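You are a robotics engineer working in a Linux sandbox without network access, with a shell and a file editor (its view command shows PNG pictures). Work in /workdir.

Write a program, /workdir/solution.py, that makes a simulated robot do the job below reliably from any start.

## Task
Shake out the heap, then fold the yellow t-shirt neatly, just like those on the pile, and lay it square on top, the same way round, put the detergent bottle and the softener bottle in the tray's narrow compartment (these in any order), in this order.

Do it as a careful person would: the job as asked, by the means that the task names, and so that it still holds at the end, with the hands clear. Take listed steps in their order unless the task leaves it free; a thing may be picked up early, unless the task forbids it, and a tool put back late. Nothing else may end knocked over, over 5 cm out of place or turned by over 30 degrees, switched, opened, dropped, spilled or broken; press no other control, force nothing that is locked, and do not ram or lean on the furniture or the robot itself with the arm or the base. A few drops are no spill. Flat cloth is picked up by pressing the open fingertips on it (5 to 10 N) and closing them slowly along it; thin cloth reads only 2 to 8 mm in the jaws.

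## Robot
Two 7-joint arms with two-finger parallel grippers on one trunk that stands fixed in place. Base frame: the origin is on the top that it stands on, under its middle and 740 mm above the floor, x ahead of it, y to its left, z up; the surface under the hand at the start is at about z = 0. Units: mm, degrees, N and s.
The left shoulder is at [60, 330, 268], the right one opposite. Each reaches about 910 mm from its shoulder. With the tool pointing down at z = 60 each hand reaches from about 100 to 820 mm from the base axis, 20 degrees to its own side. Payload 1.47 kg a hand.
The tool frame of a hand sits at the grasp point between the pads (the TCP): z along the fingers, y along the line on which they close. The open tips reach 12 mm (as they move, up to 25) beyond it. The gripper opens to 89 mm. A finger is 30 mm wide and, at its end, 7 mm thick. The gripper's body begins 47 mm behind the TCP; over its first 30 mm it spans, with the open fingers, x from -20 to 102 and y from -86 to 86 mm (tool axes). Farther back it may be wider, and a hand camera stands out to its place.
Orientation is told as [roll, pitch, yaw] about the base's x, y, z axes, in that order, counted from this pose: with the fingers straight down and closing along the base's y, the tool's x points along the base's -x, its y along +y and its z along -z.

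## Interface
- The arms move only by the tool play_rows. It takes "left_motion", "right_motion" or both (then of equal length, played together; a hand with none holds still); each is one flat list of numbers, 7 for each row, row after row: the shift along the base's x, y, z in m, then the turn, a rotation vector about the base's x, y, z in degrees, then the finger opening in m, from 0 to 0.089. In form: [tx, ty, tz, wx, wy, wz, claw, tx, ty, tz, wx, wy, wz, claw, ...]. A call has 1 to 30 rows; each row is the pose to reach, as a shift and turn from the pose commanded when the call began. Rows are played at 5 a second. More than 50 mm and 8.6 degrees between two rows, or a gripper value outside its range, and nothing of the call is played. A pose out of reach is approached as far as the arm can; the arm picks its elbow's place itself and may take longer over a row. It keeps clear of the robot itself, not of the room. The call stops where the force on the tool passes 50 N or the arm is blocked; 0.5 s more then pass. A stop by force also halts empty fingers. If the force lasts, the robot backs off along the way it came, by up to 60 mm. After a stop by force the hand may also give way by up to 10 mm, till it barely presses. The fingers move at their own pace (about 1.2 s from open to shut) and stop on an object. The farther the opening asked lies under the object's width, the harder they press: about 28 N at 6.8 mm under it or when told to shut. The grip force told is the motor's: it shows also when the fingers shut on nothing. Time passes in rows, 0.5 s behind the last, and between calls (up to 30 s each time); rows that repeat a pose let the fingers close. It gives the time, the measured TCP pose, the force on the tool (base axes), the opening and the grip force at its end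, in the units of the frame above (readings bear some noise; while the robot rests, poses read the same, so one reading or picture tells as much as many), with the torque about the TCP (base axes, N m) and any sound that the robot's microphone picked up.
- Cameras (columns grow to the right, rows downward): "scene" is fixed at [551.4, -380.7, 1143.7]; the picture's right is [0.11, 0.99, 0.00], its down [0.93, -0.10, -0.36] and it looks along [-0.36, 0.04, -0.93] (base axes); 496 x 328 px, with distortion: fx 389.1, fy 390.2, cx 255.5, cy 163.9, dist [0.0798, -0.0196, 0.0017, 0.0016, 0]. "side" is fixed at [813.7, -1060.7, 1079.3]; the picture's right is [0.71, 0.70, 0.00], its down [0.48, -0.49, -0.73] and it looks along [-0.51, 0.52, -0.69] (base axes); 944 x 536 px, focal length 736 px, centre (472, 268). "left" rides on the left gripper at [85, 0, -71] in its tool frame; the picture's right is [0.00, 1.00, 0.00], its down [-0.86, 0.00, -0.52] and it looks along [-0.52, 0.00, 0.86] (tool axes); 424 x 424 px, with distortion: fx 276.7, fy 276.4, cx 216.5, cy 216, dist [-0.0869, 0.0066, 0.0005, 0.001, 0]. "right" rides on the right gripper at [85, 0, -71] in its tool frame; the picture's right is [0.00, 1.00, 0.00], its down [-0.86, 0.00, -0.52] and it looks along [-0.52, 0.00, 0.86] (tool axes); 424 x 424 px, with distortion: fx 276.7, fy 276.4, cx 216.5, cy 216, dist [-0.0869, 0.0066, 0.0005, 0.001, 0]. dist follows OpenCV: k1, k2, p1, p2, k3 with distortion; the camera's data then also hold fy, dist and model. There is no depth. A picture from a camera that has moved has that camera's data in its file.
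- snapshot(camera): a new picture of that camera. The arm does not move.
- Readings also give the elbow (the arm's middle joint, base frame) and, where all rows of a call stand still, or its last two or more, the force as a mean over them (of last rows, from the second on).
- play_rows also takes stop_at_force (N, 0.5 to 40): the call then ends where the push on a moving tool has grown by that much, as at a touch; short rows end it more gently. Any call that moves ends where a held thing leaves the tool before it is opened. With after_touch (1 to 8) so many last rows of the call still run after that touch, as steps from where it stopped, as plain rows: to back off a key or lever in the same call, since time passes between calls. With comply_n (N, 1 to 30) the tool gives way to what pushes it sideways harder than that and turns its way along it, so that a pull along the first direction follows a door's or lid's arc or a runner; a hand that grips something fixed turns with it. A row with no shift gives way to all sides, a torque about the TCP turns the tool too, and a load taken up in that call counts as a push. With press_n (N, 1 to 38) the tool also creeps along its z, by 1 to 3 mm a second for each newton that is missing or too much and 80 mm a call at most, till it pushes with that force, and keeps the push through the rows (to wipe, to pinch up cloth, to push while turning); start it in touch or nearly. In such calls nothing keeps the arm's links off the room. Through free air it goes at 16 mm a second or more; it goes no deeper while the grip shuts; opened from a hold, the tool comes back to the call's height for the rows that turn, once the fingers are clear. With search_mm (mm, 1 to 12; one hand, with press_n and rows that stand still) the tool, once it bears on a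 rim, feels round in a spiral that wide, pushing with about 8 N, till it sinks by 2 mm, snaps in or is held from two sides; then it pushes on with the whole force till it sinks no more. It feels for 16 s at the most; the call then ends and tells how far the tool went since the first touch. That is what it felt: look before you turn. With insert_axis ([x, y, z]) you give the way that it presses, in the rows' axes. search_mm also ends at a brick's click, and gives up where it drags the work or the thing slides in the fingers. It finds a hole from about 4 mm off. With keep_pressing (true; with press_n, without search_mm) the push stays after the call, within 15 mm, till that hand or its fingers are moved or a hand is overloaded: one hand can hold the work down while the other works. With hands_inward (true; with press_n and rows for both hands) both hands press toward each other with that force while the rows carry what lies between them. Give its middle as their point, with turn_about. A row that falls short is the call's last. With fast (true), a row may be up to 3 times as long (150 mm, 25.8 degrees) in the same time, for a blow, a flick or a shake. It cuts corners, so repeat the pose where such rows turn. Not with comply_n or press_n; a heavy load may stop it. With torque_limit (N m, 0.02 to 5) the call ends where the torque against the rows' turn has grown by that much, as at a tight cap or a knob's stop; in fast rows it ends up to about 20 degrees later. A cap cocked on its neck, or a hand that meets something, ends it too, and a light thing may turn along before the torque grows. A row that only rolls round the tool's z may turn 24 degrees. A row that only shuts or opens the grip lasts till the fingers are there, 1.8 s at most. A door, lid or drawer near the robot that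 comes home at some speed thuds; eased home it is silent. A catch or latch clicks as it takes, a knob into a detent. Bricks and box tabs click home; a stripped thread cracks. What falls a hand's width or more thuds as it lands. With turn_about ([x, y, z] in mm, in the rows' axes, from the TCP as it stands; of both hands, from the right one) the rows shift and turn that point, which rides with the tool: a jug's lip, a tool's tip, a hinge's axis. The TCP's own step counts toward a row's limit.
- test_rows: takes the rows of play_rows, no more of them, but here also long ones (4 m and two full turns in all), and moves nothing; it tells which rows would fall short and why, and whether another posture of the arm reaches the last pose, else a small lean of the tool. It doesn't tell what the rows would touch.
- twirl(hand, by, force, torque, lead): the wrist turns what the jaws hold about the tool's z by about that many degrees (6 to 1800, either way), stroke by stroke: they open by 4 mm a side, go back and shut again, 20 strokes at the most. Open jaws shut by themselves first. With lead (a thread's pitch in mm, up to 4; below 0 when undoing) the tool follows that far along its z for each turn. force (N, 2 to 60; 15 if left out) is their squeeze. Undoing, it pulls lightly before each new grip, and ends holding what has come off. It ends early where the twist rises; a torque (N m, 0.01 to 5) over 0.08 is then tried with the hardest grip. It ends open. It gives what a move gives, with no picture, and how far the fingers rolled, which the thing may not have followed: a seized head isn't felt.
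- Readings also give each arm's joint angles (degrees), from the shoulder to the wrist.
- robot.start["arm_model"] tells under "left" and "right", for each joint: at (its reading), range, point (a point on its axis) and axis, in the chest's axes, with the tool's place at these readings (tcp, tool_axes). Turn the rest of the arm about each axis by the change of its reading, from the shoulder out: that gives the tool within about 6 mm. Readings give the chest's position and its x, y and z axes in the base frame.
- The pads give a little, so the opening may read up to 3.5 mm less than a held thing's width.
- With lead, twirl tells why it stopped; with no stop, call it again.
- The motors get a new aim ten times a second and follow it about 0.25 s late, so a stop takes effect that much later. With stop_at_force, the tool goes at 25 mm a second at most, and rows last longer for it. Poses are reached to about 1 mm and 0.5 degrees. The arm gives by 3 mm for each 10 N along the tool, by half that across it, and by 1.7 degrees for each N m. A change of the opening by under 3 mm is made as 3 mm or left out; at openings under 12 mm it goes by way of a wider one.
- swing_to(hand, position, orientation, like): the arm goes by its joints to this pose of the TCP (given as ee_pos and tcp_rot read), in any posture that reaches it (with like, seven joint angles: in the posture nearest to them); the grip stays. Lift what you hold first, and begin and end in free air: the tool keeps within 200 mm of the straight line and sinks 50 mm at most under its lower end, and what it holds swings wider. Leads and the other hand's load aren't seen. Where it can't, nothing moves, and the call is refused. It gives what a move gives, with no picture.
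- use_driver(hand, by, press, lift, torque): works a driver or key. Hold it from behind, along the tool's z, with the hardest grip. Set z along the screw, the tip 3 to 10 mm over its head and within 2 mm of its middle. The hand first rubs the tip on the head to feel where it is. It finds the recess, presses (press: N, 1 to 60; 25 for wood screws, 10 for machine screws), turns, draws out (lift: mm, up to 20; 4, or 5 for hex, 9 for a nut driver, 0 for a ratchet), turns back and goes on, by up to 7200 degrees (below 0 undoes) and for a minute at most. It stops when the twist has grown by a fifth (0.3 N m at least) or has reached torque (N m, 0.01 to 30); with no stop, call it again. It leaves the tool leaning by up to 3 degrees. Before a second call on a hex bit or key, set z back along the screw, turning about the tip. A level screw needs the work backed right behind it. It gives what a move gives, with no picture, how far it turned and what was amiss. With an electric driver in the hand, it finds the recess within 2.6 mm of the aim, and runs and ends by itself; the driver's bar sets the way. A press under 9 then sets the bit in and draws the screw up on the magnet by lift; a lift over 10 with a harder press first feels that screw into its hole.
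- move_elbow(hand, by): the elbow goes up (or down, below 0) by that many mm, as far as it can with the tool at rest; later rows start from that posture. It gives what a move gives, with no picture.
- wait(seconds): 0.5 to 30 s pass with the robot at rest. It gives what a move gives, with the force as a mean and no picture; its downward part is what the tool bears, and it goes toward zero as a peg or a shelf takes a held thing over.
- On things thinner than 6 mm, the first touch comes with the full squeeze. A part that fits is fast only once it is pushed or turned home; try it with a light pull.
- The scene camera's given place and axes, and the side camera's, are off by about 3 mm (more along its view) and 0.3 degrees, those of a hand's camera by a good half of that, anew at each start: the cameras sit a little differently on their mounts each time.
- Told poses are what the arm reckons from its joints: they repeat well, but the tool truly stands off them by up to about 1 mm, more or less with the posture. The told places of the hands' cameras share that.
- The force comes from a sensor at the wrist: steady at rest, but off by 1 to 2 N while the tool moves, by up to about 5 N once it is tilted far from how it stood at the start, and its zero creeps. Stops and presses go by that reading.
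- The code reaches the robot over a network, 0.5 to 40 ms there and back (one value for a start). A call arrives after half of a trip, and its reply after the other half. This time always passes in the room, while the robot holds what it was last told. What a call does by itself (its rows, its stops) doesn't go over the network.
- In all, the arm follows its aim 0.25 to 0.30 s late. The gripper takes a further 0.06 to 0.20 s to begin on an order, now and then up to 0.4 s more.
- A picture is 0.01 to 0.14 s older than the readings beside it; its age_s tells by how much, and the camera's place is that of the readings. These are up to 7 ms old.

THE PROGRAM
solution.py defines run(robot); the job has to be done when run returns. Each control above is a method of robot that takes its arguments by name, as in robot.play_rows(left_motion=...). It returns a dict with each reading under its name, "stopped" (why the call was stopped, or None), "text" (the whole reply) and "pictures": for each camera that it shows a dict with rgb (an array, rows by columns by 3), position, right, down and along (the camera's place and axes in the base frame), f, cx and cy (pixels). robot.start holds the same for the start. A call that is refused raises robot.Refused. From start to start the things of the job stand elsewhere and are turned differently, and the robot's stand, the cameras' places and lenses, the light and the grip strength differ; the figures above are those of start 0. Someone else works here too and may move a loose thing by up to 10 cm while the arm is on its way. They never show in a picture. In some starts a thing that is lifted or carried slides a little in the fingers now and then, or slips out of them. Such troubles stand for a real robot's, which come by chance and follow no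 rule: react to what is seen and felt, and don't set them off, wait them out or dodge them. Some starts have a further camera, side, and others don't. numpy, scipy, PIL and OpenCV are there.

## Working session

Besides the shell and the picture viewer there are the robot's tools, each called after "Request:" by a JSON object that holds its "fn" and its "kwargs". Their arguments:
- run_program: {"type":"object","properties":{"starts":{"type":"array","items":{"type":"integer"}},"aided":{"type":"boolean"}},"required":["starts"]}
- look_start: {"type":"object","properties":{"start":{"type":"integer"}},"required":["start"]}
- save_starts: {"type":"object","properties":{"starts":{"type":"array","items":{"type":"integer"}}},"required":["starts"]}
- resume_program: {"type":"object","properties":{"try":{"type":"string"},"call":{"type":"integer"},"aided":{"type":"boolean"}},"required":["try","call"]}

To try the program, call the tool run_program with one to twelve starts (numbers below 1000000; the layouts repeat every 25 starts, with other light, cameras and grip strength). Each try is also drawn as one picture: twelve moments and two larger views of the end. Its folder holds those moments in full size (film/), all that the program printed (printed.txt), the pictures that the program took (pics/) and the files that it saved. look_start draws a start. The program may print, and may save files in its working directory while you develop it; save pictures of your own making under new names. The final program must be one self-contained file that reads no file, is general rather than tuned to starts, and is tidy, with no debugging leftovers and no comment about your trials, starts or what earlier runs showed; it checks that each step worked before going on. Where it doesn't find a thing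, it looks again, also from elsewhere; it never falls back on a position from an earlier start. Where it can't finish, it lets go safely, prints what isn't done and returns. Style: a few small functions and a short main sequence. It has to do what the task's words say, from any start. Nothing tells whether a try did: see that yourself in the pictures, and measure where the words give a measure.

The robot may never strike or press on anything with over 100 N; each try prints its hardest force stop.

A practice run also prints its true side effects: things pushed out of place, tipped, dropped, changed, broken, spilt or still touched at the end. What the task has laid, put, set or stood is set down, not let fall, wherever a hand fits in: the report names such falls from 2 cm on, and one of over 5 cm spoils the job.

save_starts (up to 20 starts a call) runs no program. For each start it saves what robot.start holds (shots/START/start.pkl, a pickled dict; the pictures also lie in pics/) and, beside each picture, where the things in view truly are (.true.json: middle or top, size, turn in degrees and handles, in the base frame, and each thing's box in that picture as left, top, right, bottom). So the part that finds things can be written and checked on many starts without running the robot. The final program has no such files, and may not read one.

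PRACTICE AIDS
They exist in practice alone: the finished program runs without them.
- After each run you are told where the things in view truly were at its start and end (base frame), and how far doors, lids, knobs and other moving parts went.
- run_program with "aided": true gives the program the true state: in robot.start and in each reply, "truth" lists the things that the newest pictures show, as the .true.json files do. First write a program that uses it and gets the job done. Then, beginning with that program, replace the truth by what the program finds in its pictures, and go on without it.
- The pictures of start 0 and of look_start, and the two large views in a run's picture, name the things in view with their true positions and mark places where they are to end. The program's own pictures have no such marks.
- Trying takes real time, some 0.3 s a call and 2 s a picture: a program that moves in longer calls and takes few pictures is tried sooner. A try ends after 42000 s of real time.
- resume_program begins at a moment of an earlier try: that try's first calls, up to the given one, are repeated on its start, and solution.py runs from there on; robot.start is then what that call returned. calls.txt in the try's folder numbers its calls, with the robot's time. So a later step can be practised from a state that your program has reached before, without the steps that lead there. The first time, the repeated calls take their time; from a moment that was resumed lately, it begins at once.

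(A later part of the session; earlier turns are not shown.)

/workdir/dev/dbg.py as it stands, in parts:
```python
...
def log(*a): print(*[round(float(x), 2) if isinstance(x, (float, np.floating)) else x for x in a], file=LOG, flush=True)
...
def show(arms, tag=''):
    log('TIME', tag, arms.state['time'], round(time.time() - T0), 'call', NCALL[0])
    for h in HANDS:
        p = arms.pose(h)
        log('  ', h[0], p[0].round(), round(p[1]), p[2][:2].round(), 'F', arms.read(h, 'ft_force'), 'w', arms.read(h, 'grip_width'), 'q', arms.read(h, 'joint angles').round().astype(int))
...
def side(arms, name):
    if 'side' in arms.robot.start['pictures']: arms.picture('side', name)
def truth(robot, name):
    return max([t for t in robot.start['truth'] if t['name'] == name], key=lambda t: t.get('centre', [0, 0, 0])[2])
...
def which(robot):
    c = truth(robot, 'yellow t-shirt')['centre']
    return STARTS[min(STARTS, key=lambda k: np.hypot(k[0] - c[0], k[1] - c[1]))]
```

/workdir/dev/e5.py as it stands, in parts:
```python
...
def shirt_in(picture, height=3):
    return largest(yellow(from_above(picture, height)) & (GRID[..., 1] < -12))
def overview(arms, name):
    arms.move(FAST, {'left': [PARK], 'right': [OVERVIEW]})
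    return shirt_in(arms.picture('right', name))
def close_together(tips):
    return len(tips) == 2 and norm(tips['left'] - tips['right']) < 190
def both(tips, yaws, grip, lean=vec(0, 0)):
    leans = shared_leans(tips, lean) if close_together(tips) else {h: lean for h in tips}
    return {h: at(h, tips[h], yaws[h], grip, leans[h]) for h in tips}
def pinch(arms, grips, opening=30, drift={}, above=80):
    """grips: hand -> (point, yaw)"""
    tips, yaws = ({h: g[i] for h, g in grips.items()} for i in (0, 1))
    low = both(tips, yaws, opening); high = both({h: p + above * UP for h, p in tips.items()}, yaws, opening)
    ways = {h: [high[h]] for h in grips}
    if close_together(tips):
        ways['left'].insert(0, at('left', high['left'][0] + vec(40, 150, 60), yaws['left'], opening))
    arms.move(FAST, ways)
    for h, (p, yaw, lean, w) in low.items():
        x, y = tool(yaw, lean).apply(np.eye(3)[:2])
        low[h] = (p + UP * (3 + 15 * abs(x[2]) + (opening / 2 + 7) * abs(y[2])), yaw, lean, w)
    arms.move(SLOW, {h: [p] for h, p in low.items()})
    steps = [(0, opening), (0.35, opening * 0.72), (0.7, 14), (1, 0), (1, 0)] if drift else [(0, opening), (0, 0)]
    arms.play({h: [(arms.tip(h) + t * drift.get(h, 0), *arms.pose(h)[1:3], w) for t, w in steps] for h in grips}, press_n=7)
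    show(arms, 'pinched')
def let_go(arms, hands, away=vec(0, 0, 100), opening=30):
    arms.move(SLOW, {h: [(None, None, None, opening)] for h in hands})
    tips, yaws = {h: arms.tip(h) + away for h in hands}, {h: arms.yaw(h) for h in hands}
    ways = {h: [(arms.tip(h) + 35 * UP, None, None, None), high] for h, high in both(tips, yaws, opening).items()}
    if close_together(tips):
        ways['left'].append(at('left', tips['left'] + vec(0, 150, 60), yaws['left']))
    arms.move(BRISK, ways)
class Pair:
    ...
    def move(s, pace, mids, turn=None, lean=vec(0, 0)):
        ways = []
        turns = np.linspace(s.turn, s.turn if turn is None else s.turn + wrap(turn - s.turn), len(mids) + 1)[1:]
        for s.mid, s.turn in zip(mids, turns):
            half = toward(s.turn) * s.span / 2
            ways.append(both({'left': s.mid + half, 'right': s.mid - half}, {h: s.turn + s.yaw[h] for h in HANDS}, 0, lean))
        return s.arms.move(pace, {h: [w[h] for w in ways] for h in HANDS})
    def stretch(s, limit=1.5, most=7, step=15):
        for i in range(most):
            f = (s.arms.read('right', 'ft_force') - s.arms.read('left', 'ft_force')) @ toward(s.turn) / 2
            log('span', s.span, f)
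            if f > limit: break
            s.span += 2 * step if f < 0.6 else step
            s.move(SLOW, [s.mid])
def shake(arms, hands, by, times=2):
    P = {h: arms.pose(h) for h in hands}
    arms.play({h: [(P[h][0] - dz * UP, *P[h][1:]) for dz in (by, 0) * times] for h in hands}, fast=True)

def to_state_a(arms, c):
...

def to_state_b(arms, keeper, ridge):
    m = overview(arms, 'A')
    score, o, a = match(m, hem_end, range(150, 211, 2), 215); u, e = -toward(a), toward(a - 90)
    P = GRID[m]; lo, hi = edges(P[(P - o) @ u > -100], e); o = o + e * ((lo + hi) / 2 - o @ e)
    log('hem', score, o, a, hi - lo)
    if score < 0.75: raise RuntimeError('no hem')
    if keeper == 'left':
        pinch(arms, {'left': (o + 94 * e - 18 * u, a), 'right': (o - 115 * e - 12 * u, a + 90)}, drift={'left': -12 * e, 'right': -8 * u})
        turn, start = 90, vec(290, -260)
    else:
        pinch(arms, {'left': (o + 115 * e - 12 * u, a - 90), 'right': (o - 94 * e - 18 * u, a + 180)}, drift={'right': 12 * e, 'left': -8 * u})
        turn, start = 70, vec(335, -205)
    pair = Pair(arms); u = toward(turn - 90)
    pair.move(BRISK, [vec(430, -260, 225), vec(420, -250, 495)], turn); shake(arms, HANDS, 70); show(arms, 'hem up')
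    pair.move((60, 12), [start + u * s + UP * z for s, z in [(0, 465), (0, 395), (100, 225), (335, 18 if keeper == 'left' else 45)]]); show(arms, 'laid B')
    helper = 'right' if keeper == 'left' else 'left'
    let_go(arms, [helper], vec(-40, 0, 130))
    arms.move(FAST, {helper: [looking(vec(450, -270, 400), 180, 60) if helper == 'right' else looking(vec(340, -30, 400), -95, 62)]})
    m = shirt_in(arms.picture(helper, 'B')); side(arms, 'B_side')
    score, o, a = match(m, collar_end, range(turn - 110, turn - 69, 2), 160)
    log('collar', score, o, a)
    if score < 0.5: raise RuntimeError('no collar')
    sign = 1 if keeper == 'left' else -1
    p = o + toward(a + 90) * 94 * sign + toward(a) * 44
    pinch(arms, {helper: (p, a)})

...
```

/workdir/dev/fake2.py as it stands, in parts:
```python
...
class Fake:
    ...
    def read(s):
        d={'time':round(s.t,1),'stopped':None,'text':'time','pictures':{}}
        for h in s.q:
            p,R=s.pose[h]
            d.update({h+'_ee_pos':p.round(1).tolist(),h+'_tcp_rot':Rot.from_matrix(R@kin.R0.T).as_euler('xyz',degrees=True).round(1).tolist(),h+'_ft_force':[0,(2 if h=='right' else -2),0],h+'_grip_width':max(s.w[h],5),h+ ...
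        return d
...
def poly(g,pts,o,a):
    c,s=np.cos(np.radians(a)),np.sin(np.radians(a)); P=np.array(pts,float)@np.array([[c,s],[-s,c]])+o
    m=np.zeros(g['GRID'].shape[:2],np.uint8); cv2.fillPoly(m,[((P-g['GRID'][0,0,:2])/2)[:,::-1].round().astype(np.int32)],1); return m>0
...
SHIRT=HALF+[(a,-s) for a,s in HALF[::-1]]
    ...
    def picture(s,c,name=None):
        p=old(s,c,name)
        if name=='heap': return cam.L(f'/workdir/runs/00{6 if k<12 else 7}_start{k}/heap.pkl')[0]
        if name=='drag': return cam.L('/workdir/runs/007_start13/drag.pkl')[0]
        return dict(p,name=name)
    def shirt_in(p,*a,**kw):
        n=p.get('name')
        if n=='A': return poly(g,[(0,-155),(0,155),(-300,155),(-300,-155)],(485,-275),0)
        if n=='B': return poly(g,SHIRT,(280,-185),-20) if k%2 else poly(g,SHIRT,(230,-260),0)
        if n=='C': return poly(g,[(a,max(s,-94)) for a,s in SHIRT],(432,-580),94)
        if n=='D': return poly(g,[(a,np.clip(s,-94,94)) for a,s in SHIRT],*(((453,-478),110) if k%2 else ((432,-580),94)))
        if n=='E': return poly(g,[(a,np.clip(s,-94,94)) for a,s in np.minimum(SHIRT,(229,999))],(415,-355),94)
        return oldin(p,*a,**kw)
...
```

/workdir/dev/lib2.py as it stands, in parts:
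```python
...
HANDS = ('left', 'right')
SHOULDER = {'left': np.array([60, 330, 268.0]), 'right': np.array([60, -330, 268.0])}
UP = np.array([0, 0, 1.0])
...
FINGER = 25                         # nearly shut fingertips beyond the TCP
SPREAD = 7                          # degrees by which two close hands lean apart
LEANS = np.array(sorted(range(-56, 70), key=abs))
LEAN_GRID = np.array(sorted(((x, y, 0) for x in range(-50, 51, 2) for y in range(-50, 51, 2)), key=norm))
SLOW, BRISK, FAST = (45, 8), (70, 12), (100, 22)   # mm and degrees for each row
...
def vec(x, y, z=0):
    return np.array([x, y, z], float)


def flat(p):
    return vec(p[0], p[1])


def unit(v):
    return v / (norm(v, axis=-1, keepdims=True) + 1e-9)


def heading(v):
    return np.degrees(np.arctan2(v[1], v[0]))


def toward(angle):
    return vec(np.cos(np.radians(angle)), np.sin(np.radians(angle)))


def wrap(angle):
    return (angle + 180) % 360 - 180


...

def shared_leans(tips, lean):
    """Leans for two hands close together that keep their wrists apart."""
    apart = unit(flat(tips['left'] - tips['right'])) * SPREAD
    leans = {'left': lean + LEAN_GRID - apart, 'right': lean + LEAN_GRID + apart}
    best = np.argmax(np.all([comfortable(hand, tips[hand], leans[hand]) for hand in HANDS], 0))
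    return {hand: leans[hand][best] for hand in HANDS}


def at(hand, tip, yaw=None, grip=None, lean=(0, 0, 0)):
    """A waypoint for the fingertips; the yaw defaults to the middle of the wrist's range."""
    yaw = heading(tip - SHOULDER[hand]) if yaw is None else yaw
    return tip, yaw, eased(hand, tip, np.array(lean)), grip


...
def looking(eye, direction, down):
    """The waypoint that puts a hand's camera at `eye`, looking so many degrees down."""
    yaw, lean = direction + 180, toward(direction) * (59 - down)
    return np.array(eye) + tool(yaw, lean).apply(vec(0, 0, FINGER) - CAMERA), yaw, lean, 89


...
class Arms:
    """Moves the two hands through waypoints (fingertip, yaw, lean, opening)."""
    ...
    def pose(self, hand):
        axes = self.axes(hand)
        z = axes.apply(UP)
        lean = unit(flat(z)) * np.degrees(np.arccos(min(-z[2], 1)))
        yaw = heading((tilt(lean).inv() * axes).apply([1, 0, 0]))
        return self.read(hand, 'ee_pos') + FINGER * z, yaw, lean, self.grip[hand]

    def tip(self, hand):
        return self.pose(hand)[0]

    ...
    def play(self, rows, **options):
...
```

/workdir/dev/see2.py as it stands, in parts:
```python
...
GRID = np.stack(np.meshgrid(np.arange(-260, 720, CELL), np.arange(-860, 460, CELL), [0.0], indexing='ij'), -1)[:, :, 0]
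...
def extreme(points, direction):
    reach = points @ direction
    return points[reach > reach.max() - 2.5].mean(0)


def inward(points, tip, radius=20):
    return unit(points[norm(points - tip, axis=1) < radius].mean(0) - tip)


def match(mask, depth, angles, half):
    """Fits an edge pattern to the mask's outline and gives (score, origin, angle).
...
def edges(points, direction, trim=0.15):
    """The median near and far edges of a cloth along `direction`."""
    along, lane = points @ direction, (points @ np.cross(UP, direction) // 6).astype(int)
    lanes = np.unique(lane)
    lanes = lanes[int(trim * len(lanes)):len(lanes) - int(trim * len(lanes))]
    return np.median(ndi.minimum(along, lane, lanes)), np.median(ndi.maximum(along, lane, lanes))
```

View /workdir/dev/v.png

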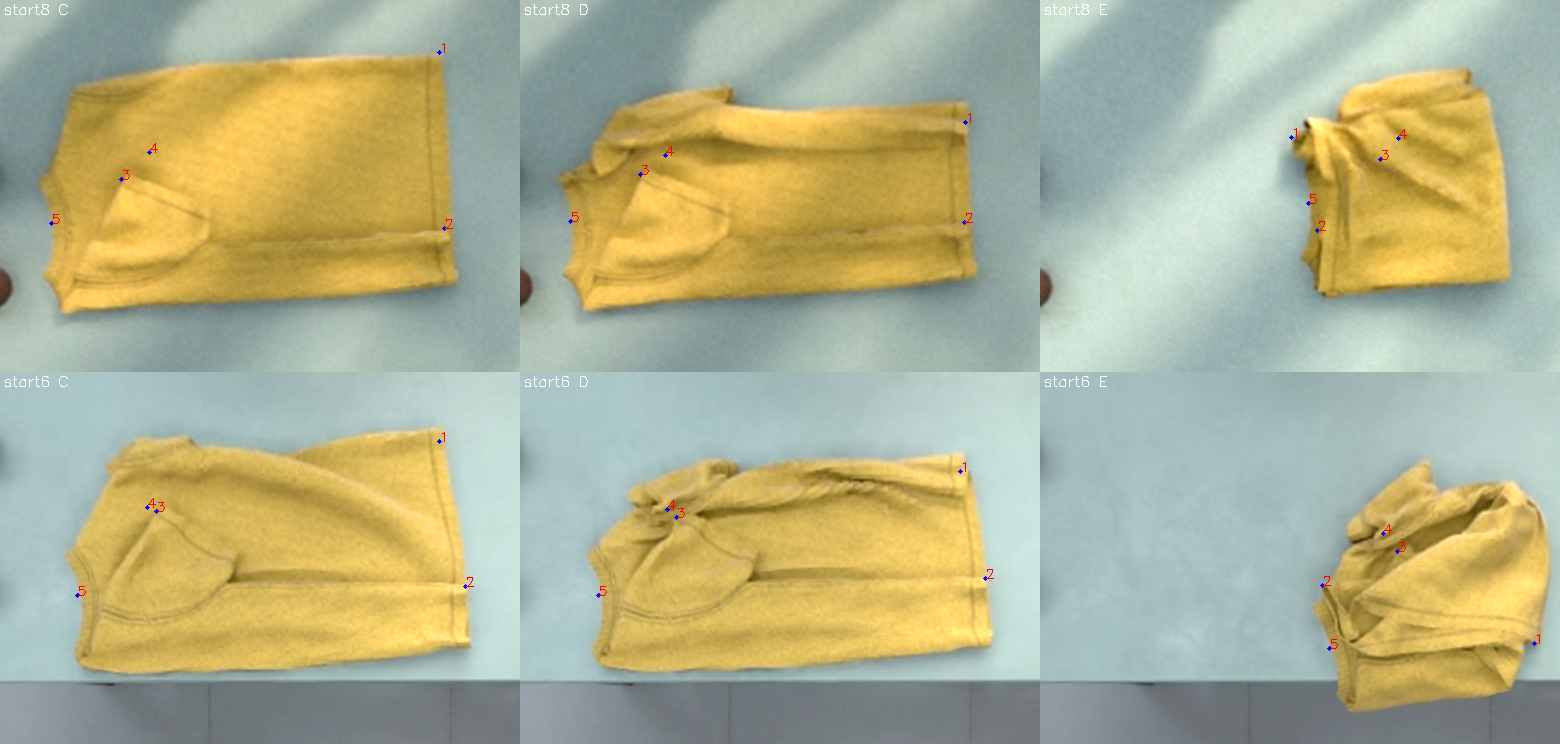

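```bash
cd /workdir/dev; python3 - <<'E'
s=open('lib2.py').read()
s=s.replace("def shared_leans(tips, lean):","def shared_leans(tips, lean, spread):").replace("* SPREAD","* spread")
s=s.replace("SPREAD = 7                          # degrees by which two close hands lean apart\n","")
open('lib2.py','w').write(s)
s=open('e5.py').read()
head=s[:s.index('def to_state_b')]
head=head.replace('''    leans = shared_leans(tips, lean) if close_together(tips) else {h: lean for h in tips}
''','''    leans = {h: lean for h in tips}
    if close_together(tips):
        gap = tips['left'] - tips['right']
        facing = max(toward(yaws['right']) @ unit(gap), -toward(yaws['left']) @ unit(gap)) > 0.6
        leans = shared_leans(tips, lean, np.clip(((185 if facing else 165) - norm(gap)) / 4, 0, 8))
''')
a=head.index("    steps = [(0, opening), (0.35"); b=head.index("def let_go")
head=head[:a]+'''    steps = [(0, opening)] + [(1 - w / opening, w) for w in np.arange(opening - 8, 12, -8)] + [(1, 0)] * (2 if drift else 1)
    arms.play({h: [(arms.tip(h) + t * drift.get(h, 0), *arms.pose(h)[1:3], w) for t, w in steps] for h in grips}, press_n=force)
    show(arms, 'pinched')
    missed = {h: g for h, g in grips.items() if arms.read(h, 'grip_width') < 1.3}
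    if missed and tries > 1:
        arms.move(SLOW, {h: [(None, None, None, opening + 10), (arms.tip(h) + 25 * UP, None, None, None)] for h in missed})
        pinch(arms, missed, opening + 10, {}, 25, force + 2, tries - 1, low)
'''+head[b:]
head=head.replace("def pinch(arms, grips, opening=30, drift={}, above=80):","def pinch(arms, grips, opening=30, drift={}, above=80, force=7, tries=2, before=None):")
head=head.replace("    arms.move(FAST, ways)\n","    if before: low = {h: (tips[h], *before[h][1:3], opening) for h in grips}\n    else: arms.move(FAST, ways)\n")
body='''
def to_state_b(arms, turn, start, left, right, end_z):
    m = overview(arms, 'A')
    score, o, a = match(m, hem_end, range(150, 211, 2), 215); u, e = -toward(a), toward(a - 90)
    P = GRID[m]; lo, hi = edges(P[(P - o) @ u > -100], e); o = o + e * ((lo + hi) / 2 - o @ e)
    log('hem', score, o, a, hi - lo)
    if score < 0.75: raise RuntimeError('no hem')
    pinch(arms, {'left': (o + left[0] * e - 12 * u, a + left[1]), 'right': (o + right[0] * e - 12 * u, a + right[1])})
    pair = Pair(arms); u = toward(turn - 90)
    pair.move(BRISK, [(flat(pair.mid) + start) / 2 + 270 * UP, start + 510 * UP], turn); shake(arms, HANDS, 55); show(arms, 'hem up')
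    pair.move((55, 12), [start + u * s + UP * z for s, z in [(0, 465), (70, 400), (165, 240), (365, end_z)]]); show(arms, 'laid B')

def see_collar(arms, hand, turn):
    arms.move(FAST, {hand: [looking(vec(450, -270, 400), 180, 60) if hand == 'right' else looking(vec(340, -30, 400), -95, 62)]})
    m = shirt_in(arms.picture(hand, 'B'))
    score, o, a = match(m, collar_end, range(turn - 110, turn - 69, 2), 160)
    log('collar', score, o, a)
    if score < 0.5: raise RuntimeError('no collar')
    return o, a, m

def hang_by_fold(arms, mid, turn):
    pair = Pair(arms); pair.span = min(pair.span + 10, 385)
    pair.move(BRISK, [flat(pair.mid) + UP * 200, flat(pair.mid) * 0.5 + vec(400, -280) * 0.5 + UP * 400], pair.turn + 0.3 * wrap(turn - pair.turn))
    pair.move(BRISK, [vec(400, -290, 410), vec(380, -290, 410), (vec(380, -290) + mid) / 2 + 410 * UP, mid + UP * 410], turn)
    shake(arms, HANDS, 40, 1); pair.stretch(step=6, limit=1.2); show(arms, 'side up'); side(arms, 'hang_side')
    return pair

def arc(hand, p, yaw, n, d, k, end=12, short=18, lean=vec(0, 0)):
    return [at(hand, flat(p) + n * (d - short / 2) * (1 - np.cos(f)) + UP * (k * d * np.sin(f) + end * f / np.pi + 3), yaw, 0, lean * f / np.pi) for f in np.linspace(0, np.pi, 7)[1:]]

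def pile_of(robot):
    t = truth(robot, 'folded yellow t-shirt'); log('pile', t['centre'], t['yaw'])
    return flat(t['centre']), toward(t['yaw'] % 180 - 90)

def finish(arms, c, hands, away, opening):
    show(arms, 'on pile'); let_go(arms, hands, away, opening)
    arms.move(FAST, {'left': [at('left', vec(370, 480, 330), 20, 89)], 'right': [at('right', c + vec(0, -200, 260), 0, 89), looking(c + vec(90, 0, 400), 180, 70)]})
    arms.picture('right', 'end'); side(arms, 'end_side'); show(arms, 'end')

def to_pile(arms, robot, last):
    c, g = pile_of(robot); near = c - g * 114.5; pair = Pair(arms)
    pair.move(SLOW, [flat(pair.mid) + UP * 150, flat(pair.mid) + UP * 310]); side(arms, 'carry_side')
    top = near + g * 0 + UP * 310
    pair.move(BRISK, [pair.mid + (top - pair.mid) * f for f in (0.2, 0.4, 0.6, 0.8, 1)], heading(g) + 90, -g * 15); side(arms, 'over_side')
    pair.move(SLOW, [near + g * s + UP * z for s, z in [(-25, 290), (-15, 235), (70, 160), (140, 95), (last, 68)]], lean=-g * 10)
    finish(arms, c, HANDS, g * 10 + UP * 120, 36)

def strip_box(m, turn=90):
    P = GRID[m]; rect = cv2.minAreaRect(P[:, :2].astype(np.float32))
    turn = turn + (rect[2] - turn + 45) % 90 - 45
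    a, n = toward(turn), toward(turn - 90); (a0, a1), (n0, n1) = edges(P, a, 0.3), edges(P, n)
    log('box', turn, 'along', a0, a1, a1 - a0, 'across', n0, n1, n1 - n0, 'rect', rect[1])
    return turn, a, n, a0, a1, n0, n1

def classic(arms, robot, k):
    to_state_b(arms, 90, vec(265, -260), (94, 90), (-115, 90), 20)
    let_go(arms, ['right'], vec(-40, 0, 130)); o, a, m = see_collar(arms, 'right', 90)
    pinch(arms, {'right': (o + toward(a + 90) * 94 + toward(a) * 44, a)}, 34)
    turn = 94; u = toward(turn - 90); end = vec(510, -350)
    pair = hang_by_fold(arms, end - u * 345, turn)
    pair.move(SLOW, [end - u * s + UP * z for s, z in [(345, 365), (280, 310), (215, 205), (100, 75), (0, 12)]]); show(arms, 'laid C')
    F1 = pair.mid @ u
    let_go(arms, HANDS); m = overview(arms, 'C'); P = GRID[m]; a = toward(turn)
    a0, a1 = (P @ a).min(), edges(P[P @ u > F1 - 220], a)[1]
    n0, n1 = edges(P[P @ a > a1 - 200], u)
    log('C', a0, a1, n0, n1, n1 - n0, 'F1', F1)
    F2 = n1 - 185
    hem = extreme(P[P @ a > a1 - 60], unit(a - u)); pl = a * (a1 - 25) + u * (hem @ u + 13)
    Q = P[P @ a < a0 + 240]; cuff = extreme(Q, unit(-u - 0.35 * a)); pr = cuff + inward(P, cuff, 30) * 20
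    while norm(flat(pr - SHOULDER['right'])) < 208: pr = pr + 3 * unit(u - 0.3 * a)
    log('fold2', pl, pr)
    pinch(arms, {'left': (pl, turn + 180), 'right': (pr, turn + 180)}, 32)
    arms.move((35, 8), {'left': arc('left', pl, turn + 180, u, F2 - pl @ u, 1.3, short=8), 'right': arc('right', pr, turn + 180, u, F2 - pr @ u, 0.8, short=12)}); show(arms, 'folded 2')
    let_go(arms, HANDS, vec(20, 0, 110)); m = overview(arms, 'D')
    turn, a, n, a0, a1, n0, n1 = strip_box(m, turn); P = GRID[m]; n0, n1 = edges(P[P @ a > a1 - 60], n); mid = a * (a1 - 18) + n * (n0 + n1) / 2; s = 64
    pinch(arms, {'left': (mid + n * s + 4 * UP, turn - 90), 'right': (mid - n * s + 4 * UP, turn + 78)}, 44)
    pair = Pair(arms); far = a0 + 225
    drag = far + 345 - (a1 - 18)
    pair.move(SLOW, [mid + a * 50 + UP * 90, mid + a * drag + UP * 150]); show(arms, 'dragged'); side(arms, 'dragged_side')
    home = mid + a * (far + 45 - (a1 - 18))
    pair.move(SLOW, [home + a * s + UP * z for s, z in [(240, 200), (150, 185), (70, 115), (0, 25)]]); show(arms, 'halved')
    let_go(arms, HANDS, opening=36); m = overview(arms, 'E')
    turn, a, n, a0, a1, n0, n1 = strip_box(m, turn); P = GRID[m]; n0, n1 = edges(P[P @ a > a1 - 60], n); mid = a * (a1 - 18) + n * (n0 + n1) / 2 + 10 * UP
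    pinch(arms, {'left': (mid + n * 75, turn - 90), 'right': (mid - n * 75, turn - 90)}, 54)
    to_pile(arms, robot, 212)

def ninja(arms, robot, k):
    to_state_b(arms, 70, vec(310, -195), (115, -90), (-94, -90), 45)
    let_go(arms, ['left'], vec(-40, 0, 130)); o, a, m = see_collar(arms, 'left', 70)
    pinch(arms, {'left': (o - toward(a + 90) * 94 + toward(a) * 44, a)}, 34)
    u = toward(20); H = vec(378, -282) - 79 * u
    pair = hang_by_fold(arms, H - 60 * u, 110)
    pair.move(SLOW, [H + x * u + z * UP for x, z in [(-60, 365), (10, 310), (80, 215), (200, 125), (298, 100)]]); show(arms, 'flap laid'); side(arms, 'C_side')
    pair.move(SLOW, [H + x * u + z * UP for x, z in [(250, 170), (178, 180), (108, 100), (73, 45), (0, 16)]]); show(arms, 'folded')
    let_go(arms, HANDS, vec(30, 0, 110)); m = overview(arms, 'D')
    turn, a, n, a0, a1, n0, n1 = strip_box(m, 110); P = GRID[m]; n0, n1 = edges(P[abs(P @ a - a1 + 215) < 40], n)
    mid = a * (a1 - 200) + n * (n0 + n1) / 2 + 3 * UP
    w, s, d = [(30, (n1 - n0) / 2 - 9, 6), (50, (n1 - n0) / 2 - 16, 4)][(k // 3) % 2]
    pinch(arms, {'left': (mid + n * s, turn + 180), 'right': (mid - n * s, turn + 180)}, w, drift={'left': -n * d, 'right': n * d})
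    to_pile(arms, robot, 200)

def half_first(arms, robot, k):
    to_state_b(arms, 90, vec(255, -260), (112, -90), (-112, 90), 20)
    let_go(arms, HANDS, vec(-40, 0, 130)); m = overview(arms, 'B')
    score, o, a = match(m, collar_end, range(-20, 21, 2), 160); log('collar', score, o, a); u, e = toward(a), toward(a + 90)
    P = GRID[m]; n0, n1 = edges(P[abs((P - o) @ u - 222) < 25], e); mid = o + u * 222; mid = mid + e * ((n0 + n1) / 2 - mid @ e); s = (n1 - n0) / 2 - 32
    pinch(arms, {'left': (mid + e * s, a - 90), 'right': (mid - e * s, a + 90)}, 34)
    pair = Pair(arms); pair.move(BRISK, [flat(pair.mid) + 140 * UP, vec(265, -240, 290)], 90); shake(arms, HANDS, 30, 1); side(arms, 'hang_side')
    pair.move(SLOW, [vec(x, -240, z) for x, z in [(265, 245), (330, 190), (410, 80), (505, 14)]]); show(arms, 'laid half')
    let_go(arms, HANDS); m = overview(arms, 'C')
    score, o, a = match(m, collar_end, range(-20, 21, 2), 160); u, e = toward(a), toward(a + 90)
    P = GRID[m]; far = edges(P[abs((P - o) @ e - 94) < 30], u)[1] - o @ u; log('collar', score, o, a, far)
    w = [40, 56][(k // 3) % 2]
    pinch(arms, {'left': (o + e * 92 + u * 48 + 3 * UP, a), 'right': (o + e * 92 + u * (far - 18) + 3 * UP, a)}, w)
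    c, g = pile_of(robot); n = toward(heading(g) - 90); c0 = c; c = c + g * ((48 + far - 18) / 2 - far / 2) + 46 * UP
    pair = Pair(arms); pair.move(SLOW, [flat(pair.mid) + 200 * UP + vec(0, 30), flat(pair.mid) + 420 * UP + vec(0, 100)]); side(arms, 'carry_side')
    pair.move(BRISK, [(pair.mid + c + 380 * UP) / 2, c - n * 140 + 385 * UP], heading(g) + 180); shake(arms, HANDS, 20, 1); show(arms, 'over'); side(arms, 'over_side')
    pair.move(SLOW, [c + n * s + UP * z for s, z in [(-135, 355), (-70, 310), (30, 235), (130, 160), (186, 130)]]); side(arms, 'C_side')
    pair.move(SLOW, [c + n * s + UP * z for s, z in [(140, 175), (70, 178), (10, 110), (-20, 55), (-94 + w / 2, 24)]])
    finish(arms, c0, HANDS, UP * 120, 40)

def run(robot):
    arms = Arms(robot); k = which(robot)
    try:
        to_state_a(arms, flat(truth(robot, 'yellow t-shirt')['centre']))
        (classic, ninja, half_first)[k % 3](arms, robot, k)
    except Exception:
        import traceback; log(traceback.format_exc())
'''
open('e6.py','w').write(head+body)
s=open('fake2.py').read()
s=s.replace("if k%2 else poly(g,SHIRT,(230,-260),0)","if k%3==1 else poly(g,SHIRT,(215,-260),0)").replace("if k%2 else ((432","if k%3==1 else ((432")
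s=s.replace("        if n=='C':","        if n=='C' and k%3==2: return poly(g,np.minimum(SHIRT,(225,999)),(295,-240),0)\n        if n=='C':")
open('fake2.py','w').write(s)
E
cat lib2.py dbg.py see2.py e6.py > ../solution.py; for k in 12 13 14 17; do python3 fake2.py $k; grep -A2 "TIME pinched\|TIME on pile" /tmp/f/log.txt | tail -11 | grep "^   " | cut -c1-120; done
```

```text
start 12
call 24 classic:431 ('right', 'elbow') 0 [ 268. -365.  480.] [ -68. -309.  536.] [ -9. -36.  -0. 105.  -0. 117.  81.]
call 34 classic:435 ('right', 'elbow') 9 [ 181. -568.  435.] [-106. -370.  512.] [   3.  -43.  -35.  107.  -20.  115. -123.]
call 35 classic:435 ('right', 'elbow') 0 [ 181. -568.  395.] [-118. -358.  505.] [  -1.  -45.  -35.  116.  -21.  109. -124.]
call 37 classic:436 ('right', 'elbow') 0 [ 181. -568.  412.] [ -95. -341.  522.] [  -7.  -39.  -33.  111.  -17.  111. -129.]
call 63 classic:460 near 4 25 parts 7.0 9.0 [ 479. -137.  254.] [ 324. -146.  255.]
  time 124 calls 72
   l [ 467. -159.    9.] 4 [-8. -1.] F [ 0. -2.  0.] w 5.0 q [47 50  1 75  6 60 48]
   r [ 339. -168.   10.] 172 [8. 1.] F [0. 2. 0.] w 5.0 q [  30   -6    0  165  -15   14 -128]
   l [ 475. -140.   15.] 4 [-8. -1.] F [ 0. -2.  0.] w 5.0 q [46 48  1 78  7 60 46]
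   r [ 326. -150.   15.] 4 [8. 1.] F [0. 2. 0.] w 5.0 q [ 33  -7   2 165 -14  16  44]
   l [588. 203.  68.] 89 [-10.  -8.] F [ 0. -2.  0.] w 5.0 q [10 30 -1 99 11 61 92]
   r [585.  53.  68.] 89 [-10.   8.] F [0. 2. 0.] w 5.0 q [ 32  48  -1  69  14  68 -63]
start 13
call 24 ninja:463 ('right', 'elbow') 0 [ 276. -293.  480.] [ -72. -326.  535.] [  0. -36.   5. 105.   3. 115. -65.]
call 33 ninja:467 near 2 18 parts 5.0 3.0 [ 294. -265.  225.] [ 612. -441.  225.]
  time 94 calls 56
   l [ 289. -287.    3.] -20 [-0. -0.] F [ 0. -2.  0.] w 5.0 q [68 51  3 75 -2 54 51]
   r [ 617. -418.   45.] 70 [ 0. -0.] F [0. 2. 0.] w 5.0 q [ -7  29  -2 105   1  46 -80]
   l [ 448. -230.    9.] -70 [-6.  0.] F [ 0. -2.  0.] w 5.0 q [ 53  60   0  56   5  67 -18]
   r [ 297. -285.    9.] -70 [-6.  0.] F [0. 2. 0.] w 5.0 q [  9 -14   1 169   3  31  78]
   l [547. 231.  68.] 1 [-10.  -1.] F [ 0. -2.  0.] w 5.0 q [ 12  22  -2 109   4  58   8]
   r [550.  71.  68.] 1 [-10.   1.] F [0. 2. 0.] w 5.0 q [37 47 -1 69  8 71 33]
start 14
call 24 half_first:478 ('right', 'elbow') 0 [ 258. -373.  480.] [ -70. -307.  535.] [-10. -36.  -1. 105.  -0. 119.  79.]
call 30 half_first:482 near 4 10 parts 9.0 9.0 [ 436. -136.  105.] [ 436. -384.  105.]
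call 31 half_first:482 near 1 10 parts 9.0 9.0 [ 436. -136.   28.] [ 436. -384.   28.]
call 32 half_first:482 near 3 10 parts 9.0 9.0 [ 436. -136.   28.] [ 436. -384.   28.]
call 33 half_first:483 near 1 10 parts 9.0 9.0 [ 436. -136.  165.] [ 436. -384.  165.]
call 36 half_first:484 near 9 10 parts 9.0 9.0 [ 505. -116.   39.] [ 505. -364.   39.]
call 37 half_first:485 near 0 10 parts 9.0 9.0 [ 505. -116.   39.] [ 505. -364.   39.]
call 38 half_first:485 near 1 10 parts 9.0 9.0 [ 505. -116.  139.] [ 505. -364.  139.]
call 44 half_first:491 near 6 6 parts 5.0 4.0 [339. -95. 298.] [504. -95. 298.]
call 46 half_first:492 near 5 22 parts 9.0 6.0 [409. 287. 445.] [572. 261. 447.]
call 47 half_first:492 near 0 22 parts 9.0 6.0 [409. 287. 425.] [572. 261. 427.]
call 49 half_first:493 near 0 23 parts 9.0 6.0 [409. 283. 417.] [572. 257. 418.]
  time 93 calls 56
   l [ 436. -136.    3.] -90 [-0.  0.] F [ 0. -2.  0.] w 5.0 q [ 50  39   1  96  -1  45 -38]
   r [ 436. -384.    3.] 90 [0. 0.] F [0. 2. 0.] w 5.0 q [ -6   7  -2 148   1  25 -99]
   l [ 342. -148.    8.] 0 [ 6. -0.] F [ 0. -2.  0.] w 5.0 q [ 60  30   2 112 -11  36  70]
   r [ 502. -148.    8.] 0 [-6. -0.] F [0. 2. 0.] w 5.0 q [ 21  24   1 120   3  42  19]
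   l [409. 239.  70.] -9 [16.  9.] F [ 0. -2.  0.] w 5.0 q [ 19 -14   0 160 -34  25  40]
   r [567. 214.  70.] -9 [ 4. 11.] F [0. 2. 0.] w 5.0 q [45 57  0 56  5 57 52]
start 17
call 24 half_first:478 ('right', 'elbow') 0 [ 258. -373.  480.] [ -70. -307.  535.] [-10. -36.  -1. 105.  -0. 119.  79.]
call 30 half_first:482 near 4 10 parts 9.0 9.0 [ 436. -136.  105.] [ 436. -384.  105.]
call 31 half_first:482 near 0 10 parts 9.0 9.0 [ 436. -136.   66.] [ 436. -384.   67.]
call 32 half_first:482 near 0 10 parts 9.0 9.0 [ 436. -136.   28.] [ 436. -384.   28.]
call 33 half_first:483 near 0 10 parts 9.0 9.0 [ 436. -136.   96.] [ 436. -384.   97.]
call 36 half_first:484 near 7 10 parts 9.0 9.0 [ 410. -116.  105.] [ 410. -364.  105.]
call 37 half_first:485 near 0 10 parts 9.0 9.0 [ 505. -116.   39.] [ 505. -364.   39.]
call 38 half_first:485 near 0 10 parts 9.0 9.0 [ 505. -116.   74.] [ 505. -364.   74.]
call 44 half_first:491 near 6 6 parts 5.0 4.0 [339. -95. 298.] [504. -95. 298.]
call 53 half_first:495 near 0 22 parts 9.0 7.0 [313. 205. 130.] [474. 180. 130.]
  time 93 calls 56
   l [ 436. -136.    3.] -90 [-0.  0.] F [ 0. -2.  0.] w 5.0 q [ 50  39   1  96  -1  45 -38]
   r [ 436. -384.    3.] 90 [0. 0.] F [0. 2. 0.] w 5.0 q [ -6   7  -2 148   1  25 -99]
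   l [ 342. -148.    8.] 0 [ 6. -0.] F [ 0. -2.  0.] w 5.0 q [ 60  30   1 112 -10  36  69]
   r [ 502. -148.    8.] 0 [-6. -0.] F [0. 2. 0.] w 5.0 q [ 21  24   1 120   3  42  19]
   l [313. 205.  70.] -9 [ 6. -1.] F [ 0. -2.  0.] w 5.0 q [ 34 -30  -8 170 -11  34  26]
   r [471. 180.  70.] -9 [-6.  1.] F [0. 2. 0.] w 5.0 q [49 48  0 68  6 67 56]
```

```bash
cd /workdir; ls; ls dev runs | head -120; cat dev/lib2.py
```

```text
dev
pics
runs
shots
solution.py
start0
dev:
cam.py
dbg.py
e1.py
e2.py
e3.py
e4.py
e5.py
e6.py
fake.py
fake2.py
heap.py
kin.py
lib0.py
lib1.py
lib2.py
mont.py
ov.py
ov0.png
ov1.png
ov2.png
see1.py
see2.py
top.py
v.png
v1.png

runs:
003_start8
004_start8
005_start1
005_start13
005_start3
005_start8
006_start0
006_start1
006_start10
006_start11
006_start2
006_start3
006_start4
006_start5
006_start6
006_start7
006_start8
006_start9
007_start12
007_start13
007_start14
007_start15
007_start16
007_start17
007_start18
007_start19
007_start20
007_start21
007_start22
007_start23
008_start0
008_start1
008_start10
008_start11
008_start2
008_start3
008_start4
008_start5
008_start6
008_start7
008_start8
008_start9
import cv2
import numpy as np
from numpy.linalg import norm
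from scipy import ndimage as ndi
from scipy.spatial.transform import Rotation as Rot

HANDS = ('left', 'right')
SHOULDER = {'left': np.array([60, 330, 268.0]), 'right': np.array([60, -330, 268.0])}
UP = np.array([0, 0, 1.0])
CAMERA = np.array([85, 0, -71.0])   # a hand's camera in its tool frame
FINGER = 25                         # nearly shut fingertips beyond the TCP
LEANS = np.array(sorted(range(-56, 70), key=abs))
LEAN_GRID = np.array(sorted(((x, y, 0) for x in range(-50, 51, 2) for y in range(-50, 51, 2)), key=norm))
SLOW, BRISK, FAST = (45, 8), (70, 12), (100, 22)   # mm and degrees for each row


# ---------------------------------------------------------------- geometry

def vec(x, y, z=0):
    return np.array([x, y, z], float)


def flat(p):
    return vec(p[0], p[1])


def unit(v):
    return v / (norm(v, axis=-1, keepdims=True) + 1e-9)


def heading(v):
    return np.degrees(np.arctan2(v[1], v[0]))


def toward(angle):
    return vec(np.cos(np.radians(angle)), np.sin(np.radians(angle)))


def wrap(angle):
    return (angle + 180) % 360 - 180


def tilt(lean):
    return Rot.from_rotvec([lean[1], -lean[0], 0], degrees=True)


def tool(yaw, lean):
    """Tool axes: the camera on the side `yaw`, the fingers leaning toward `lean` (degrees)."""
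    return tilt(lean) * Rot.from_euler('xz', [180, yaw], degrees=True)


def wrist(hand, tip, lean):
    """The wrist's middle seen from the shoulder, and the tool's axis; for one lean or many."""
    size = norm(lean, axis=-1, keepdims=True) + 1e-9
    axis = np.cos(np.radians(size)) * UP - np.sin(np.radians(size)) * lean / size
    return tip + axis * (247 + FINGER) - SHOULDER[hand], axis


def comfortable(hand, tip, leans):
    """With which leans the arm gets there without swinging its elbow back toward the wall."""
    joint, axis = wrist(hand, tip, leans)
    out = unit(joint * (1, 1, 0))
    joint = joint - 76 * unit(out - (out * axis).sum(1, keepdims=True) * axis)
    d = norm(joint, axis=1)
    bend = np.arccos(np.clip((298 ** 2 + d * d - 351 ** 2) / (596 * d), -1, 1))
    rise = np.arctan2(joint[:, 2], (joint * out).sum(1)) + bend
    return (185 < d) & (d < 628) & (298 * np.cos(rise) > -100)


def eased(hand, tip, lean):
    """The lean nearest to the wished one that the reach allows."""
    leans = lean + unit(flat(tip - SHOULDER[hand])) * LEANS[:, None]
    return leans[np.argmax(comfortable(hand, tip, leans))]


def shared_leans(tips, lean, spread):
    """Leans for two hands close together that keep their wrists apart."""
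    apart = unit(flat(tips['left'] - tips['right'])) * spread
    leans = {'left': lean + LEAN_GRID - apart, 'right': lean + LEAN_GRID + apart}
    best = np.argmax(np.all([comfortable(hand, tips[hand], leans[hand]) for hand in HANDS], 0))
    return {hand: leans[hand][best] for hand in HANDS}


def at(hand, tip, yaw=None, grip=None, lean=(0, 0, 0)):
    """A waypoint for the fingertips; the yaw defaults to the middle of the wrist's range."""
    yaw = heading(tip - SHOULDER[hand]) if yaw is None else yaw
    return tip, yaw, eased(hand, tip, np.array(lean)), grip


def jaws_along(hand, tip, direction):
    """The yaw nearest to the wrist's middle with which the jaws close along `direction`."""
    out = heading(tip - SHOULDER[hand])
    return out + (heading(direction) - out) % 180 - 90


def looking(eye, direction, down):
    """The waypoint that puts a hand's camera at `eye`, looking so many degrees down."""
    yaw, lean = direction + 180, toward(direction) * (59 - down)
    return np.array(eye) + tool(yaw, lean).apply(vec(0, 0, FINGER) - CAMERA), yaw, lean, 89


# ---------------------------------------------------------------- arms

class Arms:
    """Moves the two hands through waypoints (fingertip, yaw, lean, opening)."""

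    def __init__(self, robot):
        self.robot, self.state = robot, dict(robot.start)
        self.grip = {hand: 89 for hand in HANDS}

    def read(self, hand, name):
        return np.array(self.state[f'{hand}_{name}'], float)

    def axes(self, hand):
        return Rot.from_euler('xyz', self.read(hand, 'tcp_rot'), degrees=True) * tool(180, (0, 0))

    def pose(self, hand):
        axes = self.axes(hand)
        z = axes.apply(UP)
        lean = unit(flat(z)) * np.degrees(np.arccos(min(-z[2], 1)))
        yaw = heading((tilt(lean).inv() * axes).apply([1, 0, 0]))
        return self.read(hand, 'ee_pos') + FINGER * z, yaw, lean, self.grip[hand]

    def tip(self, hand):
        return self.pose(hand)[0]

    def yaw(self, hand):
        return self.pose(hand)[1]

    def play(self, rows, **options):
        for first in range(0, max(map(len, rows.values())), 30):
            motion = {}
            for hand, poses in rows.items():
                start, back = self.read(hand, 'ee_pos'), self.axes(hand).inv()
                numbers = motion[hand + '_motion'] = []
                for tip, yaw, lean, grip in poses[first:first + 30]:
                    axes = tool(yaw, lean)
                    shift = tip - FINGER * axes.apply(UP) - start
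                    numbers += [*map(float, shift / 1000), *map(float, (axes * back).as_rotvec(degrees=True)), float(grip) / 1000]
                    self.grip[hand] = grip
            reply = self.robot.play_rows(**motion, **options)
            self.state.update(reply)
            dbg_reply(self, reply)  # DBG
            if reply['stopped']:
                return reply['stopped']

    def between(self, hand, start, end, n):
        """n + 1 poses from start to end; the wrist never rolls through its joint's limit."""
        side = [heading(wrist(hand, p[0], p[2])[0]) for p in (start, end)]
        roll = wrap(side[1] - side[0]) + wrap(end[1] - side[1]) - wrap(start[1] - side[0])
        steps = [(start[0] + t * (end[0] - start[0]), start[1] + t * roll, end[3], start[2] + t * (end[2] - start[2]))
                 for t in np.arange(1, n + 1) / n]
        return [start] + [at(hand, *step) for step in steps]

    def rows(self, ways, pace):
        def too_long(a, b):
            ra, rb = tool(*a[1:3]), tool(*b[1:3])
            step = b[0] - a[0] - FINGER * (rb.apply(UP) - ra.apply(UP))
            return norm(step) > pace[0] or np.degrees((rb * ra.inv()).magnitude()) > pace[1]

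        rows = {hand: [self.pose(hand)] for hand in ways}
        for k in range(max(map(len, ways.values()))):
            ends = {hand: [old if new is None else new for old, new in zip(rows[hand][-1], way[min(k, len(way) - 1)])]
                    for hand, way in ways.items()}
            least = max(norm(ends[hand][0] - rows[hand][-1][0]) for hand in ways) // pace[0]
            for n in range(max(int(least), 1), 200):
                legs = {hand: self.between(hand, rows[hand][-1], ends[hand], n) for hand in ways}
                if not any(too_long(a, b) for leg in legs.values() for a, b in zip(leg, leg[1:])):
                    break
            for hand in ways:
                rows[hand] += legs[hand][1:]
        return {hand: poses[1:] for hand, poses in rows.items()}

    def move(self, pace, ways, **options):
        if pace[0] > 49:
            options['fast'] = True
        return self.play(self.rows(ways, pace), **options)

    def picture(self, camera, name=None):
        reply = self.robot.snapshot(camera=camera)
        dbg_picture(self, reply, camera, name)  # DBG
        return reply['pictures'][camera]
```

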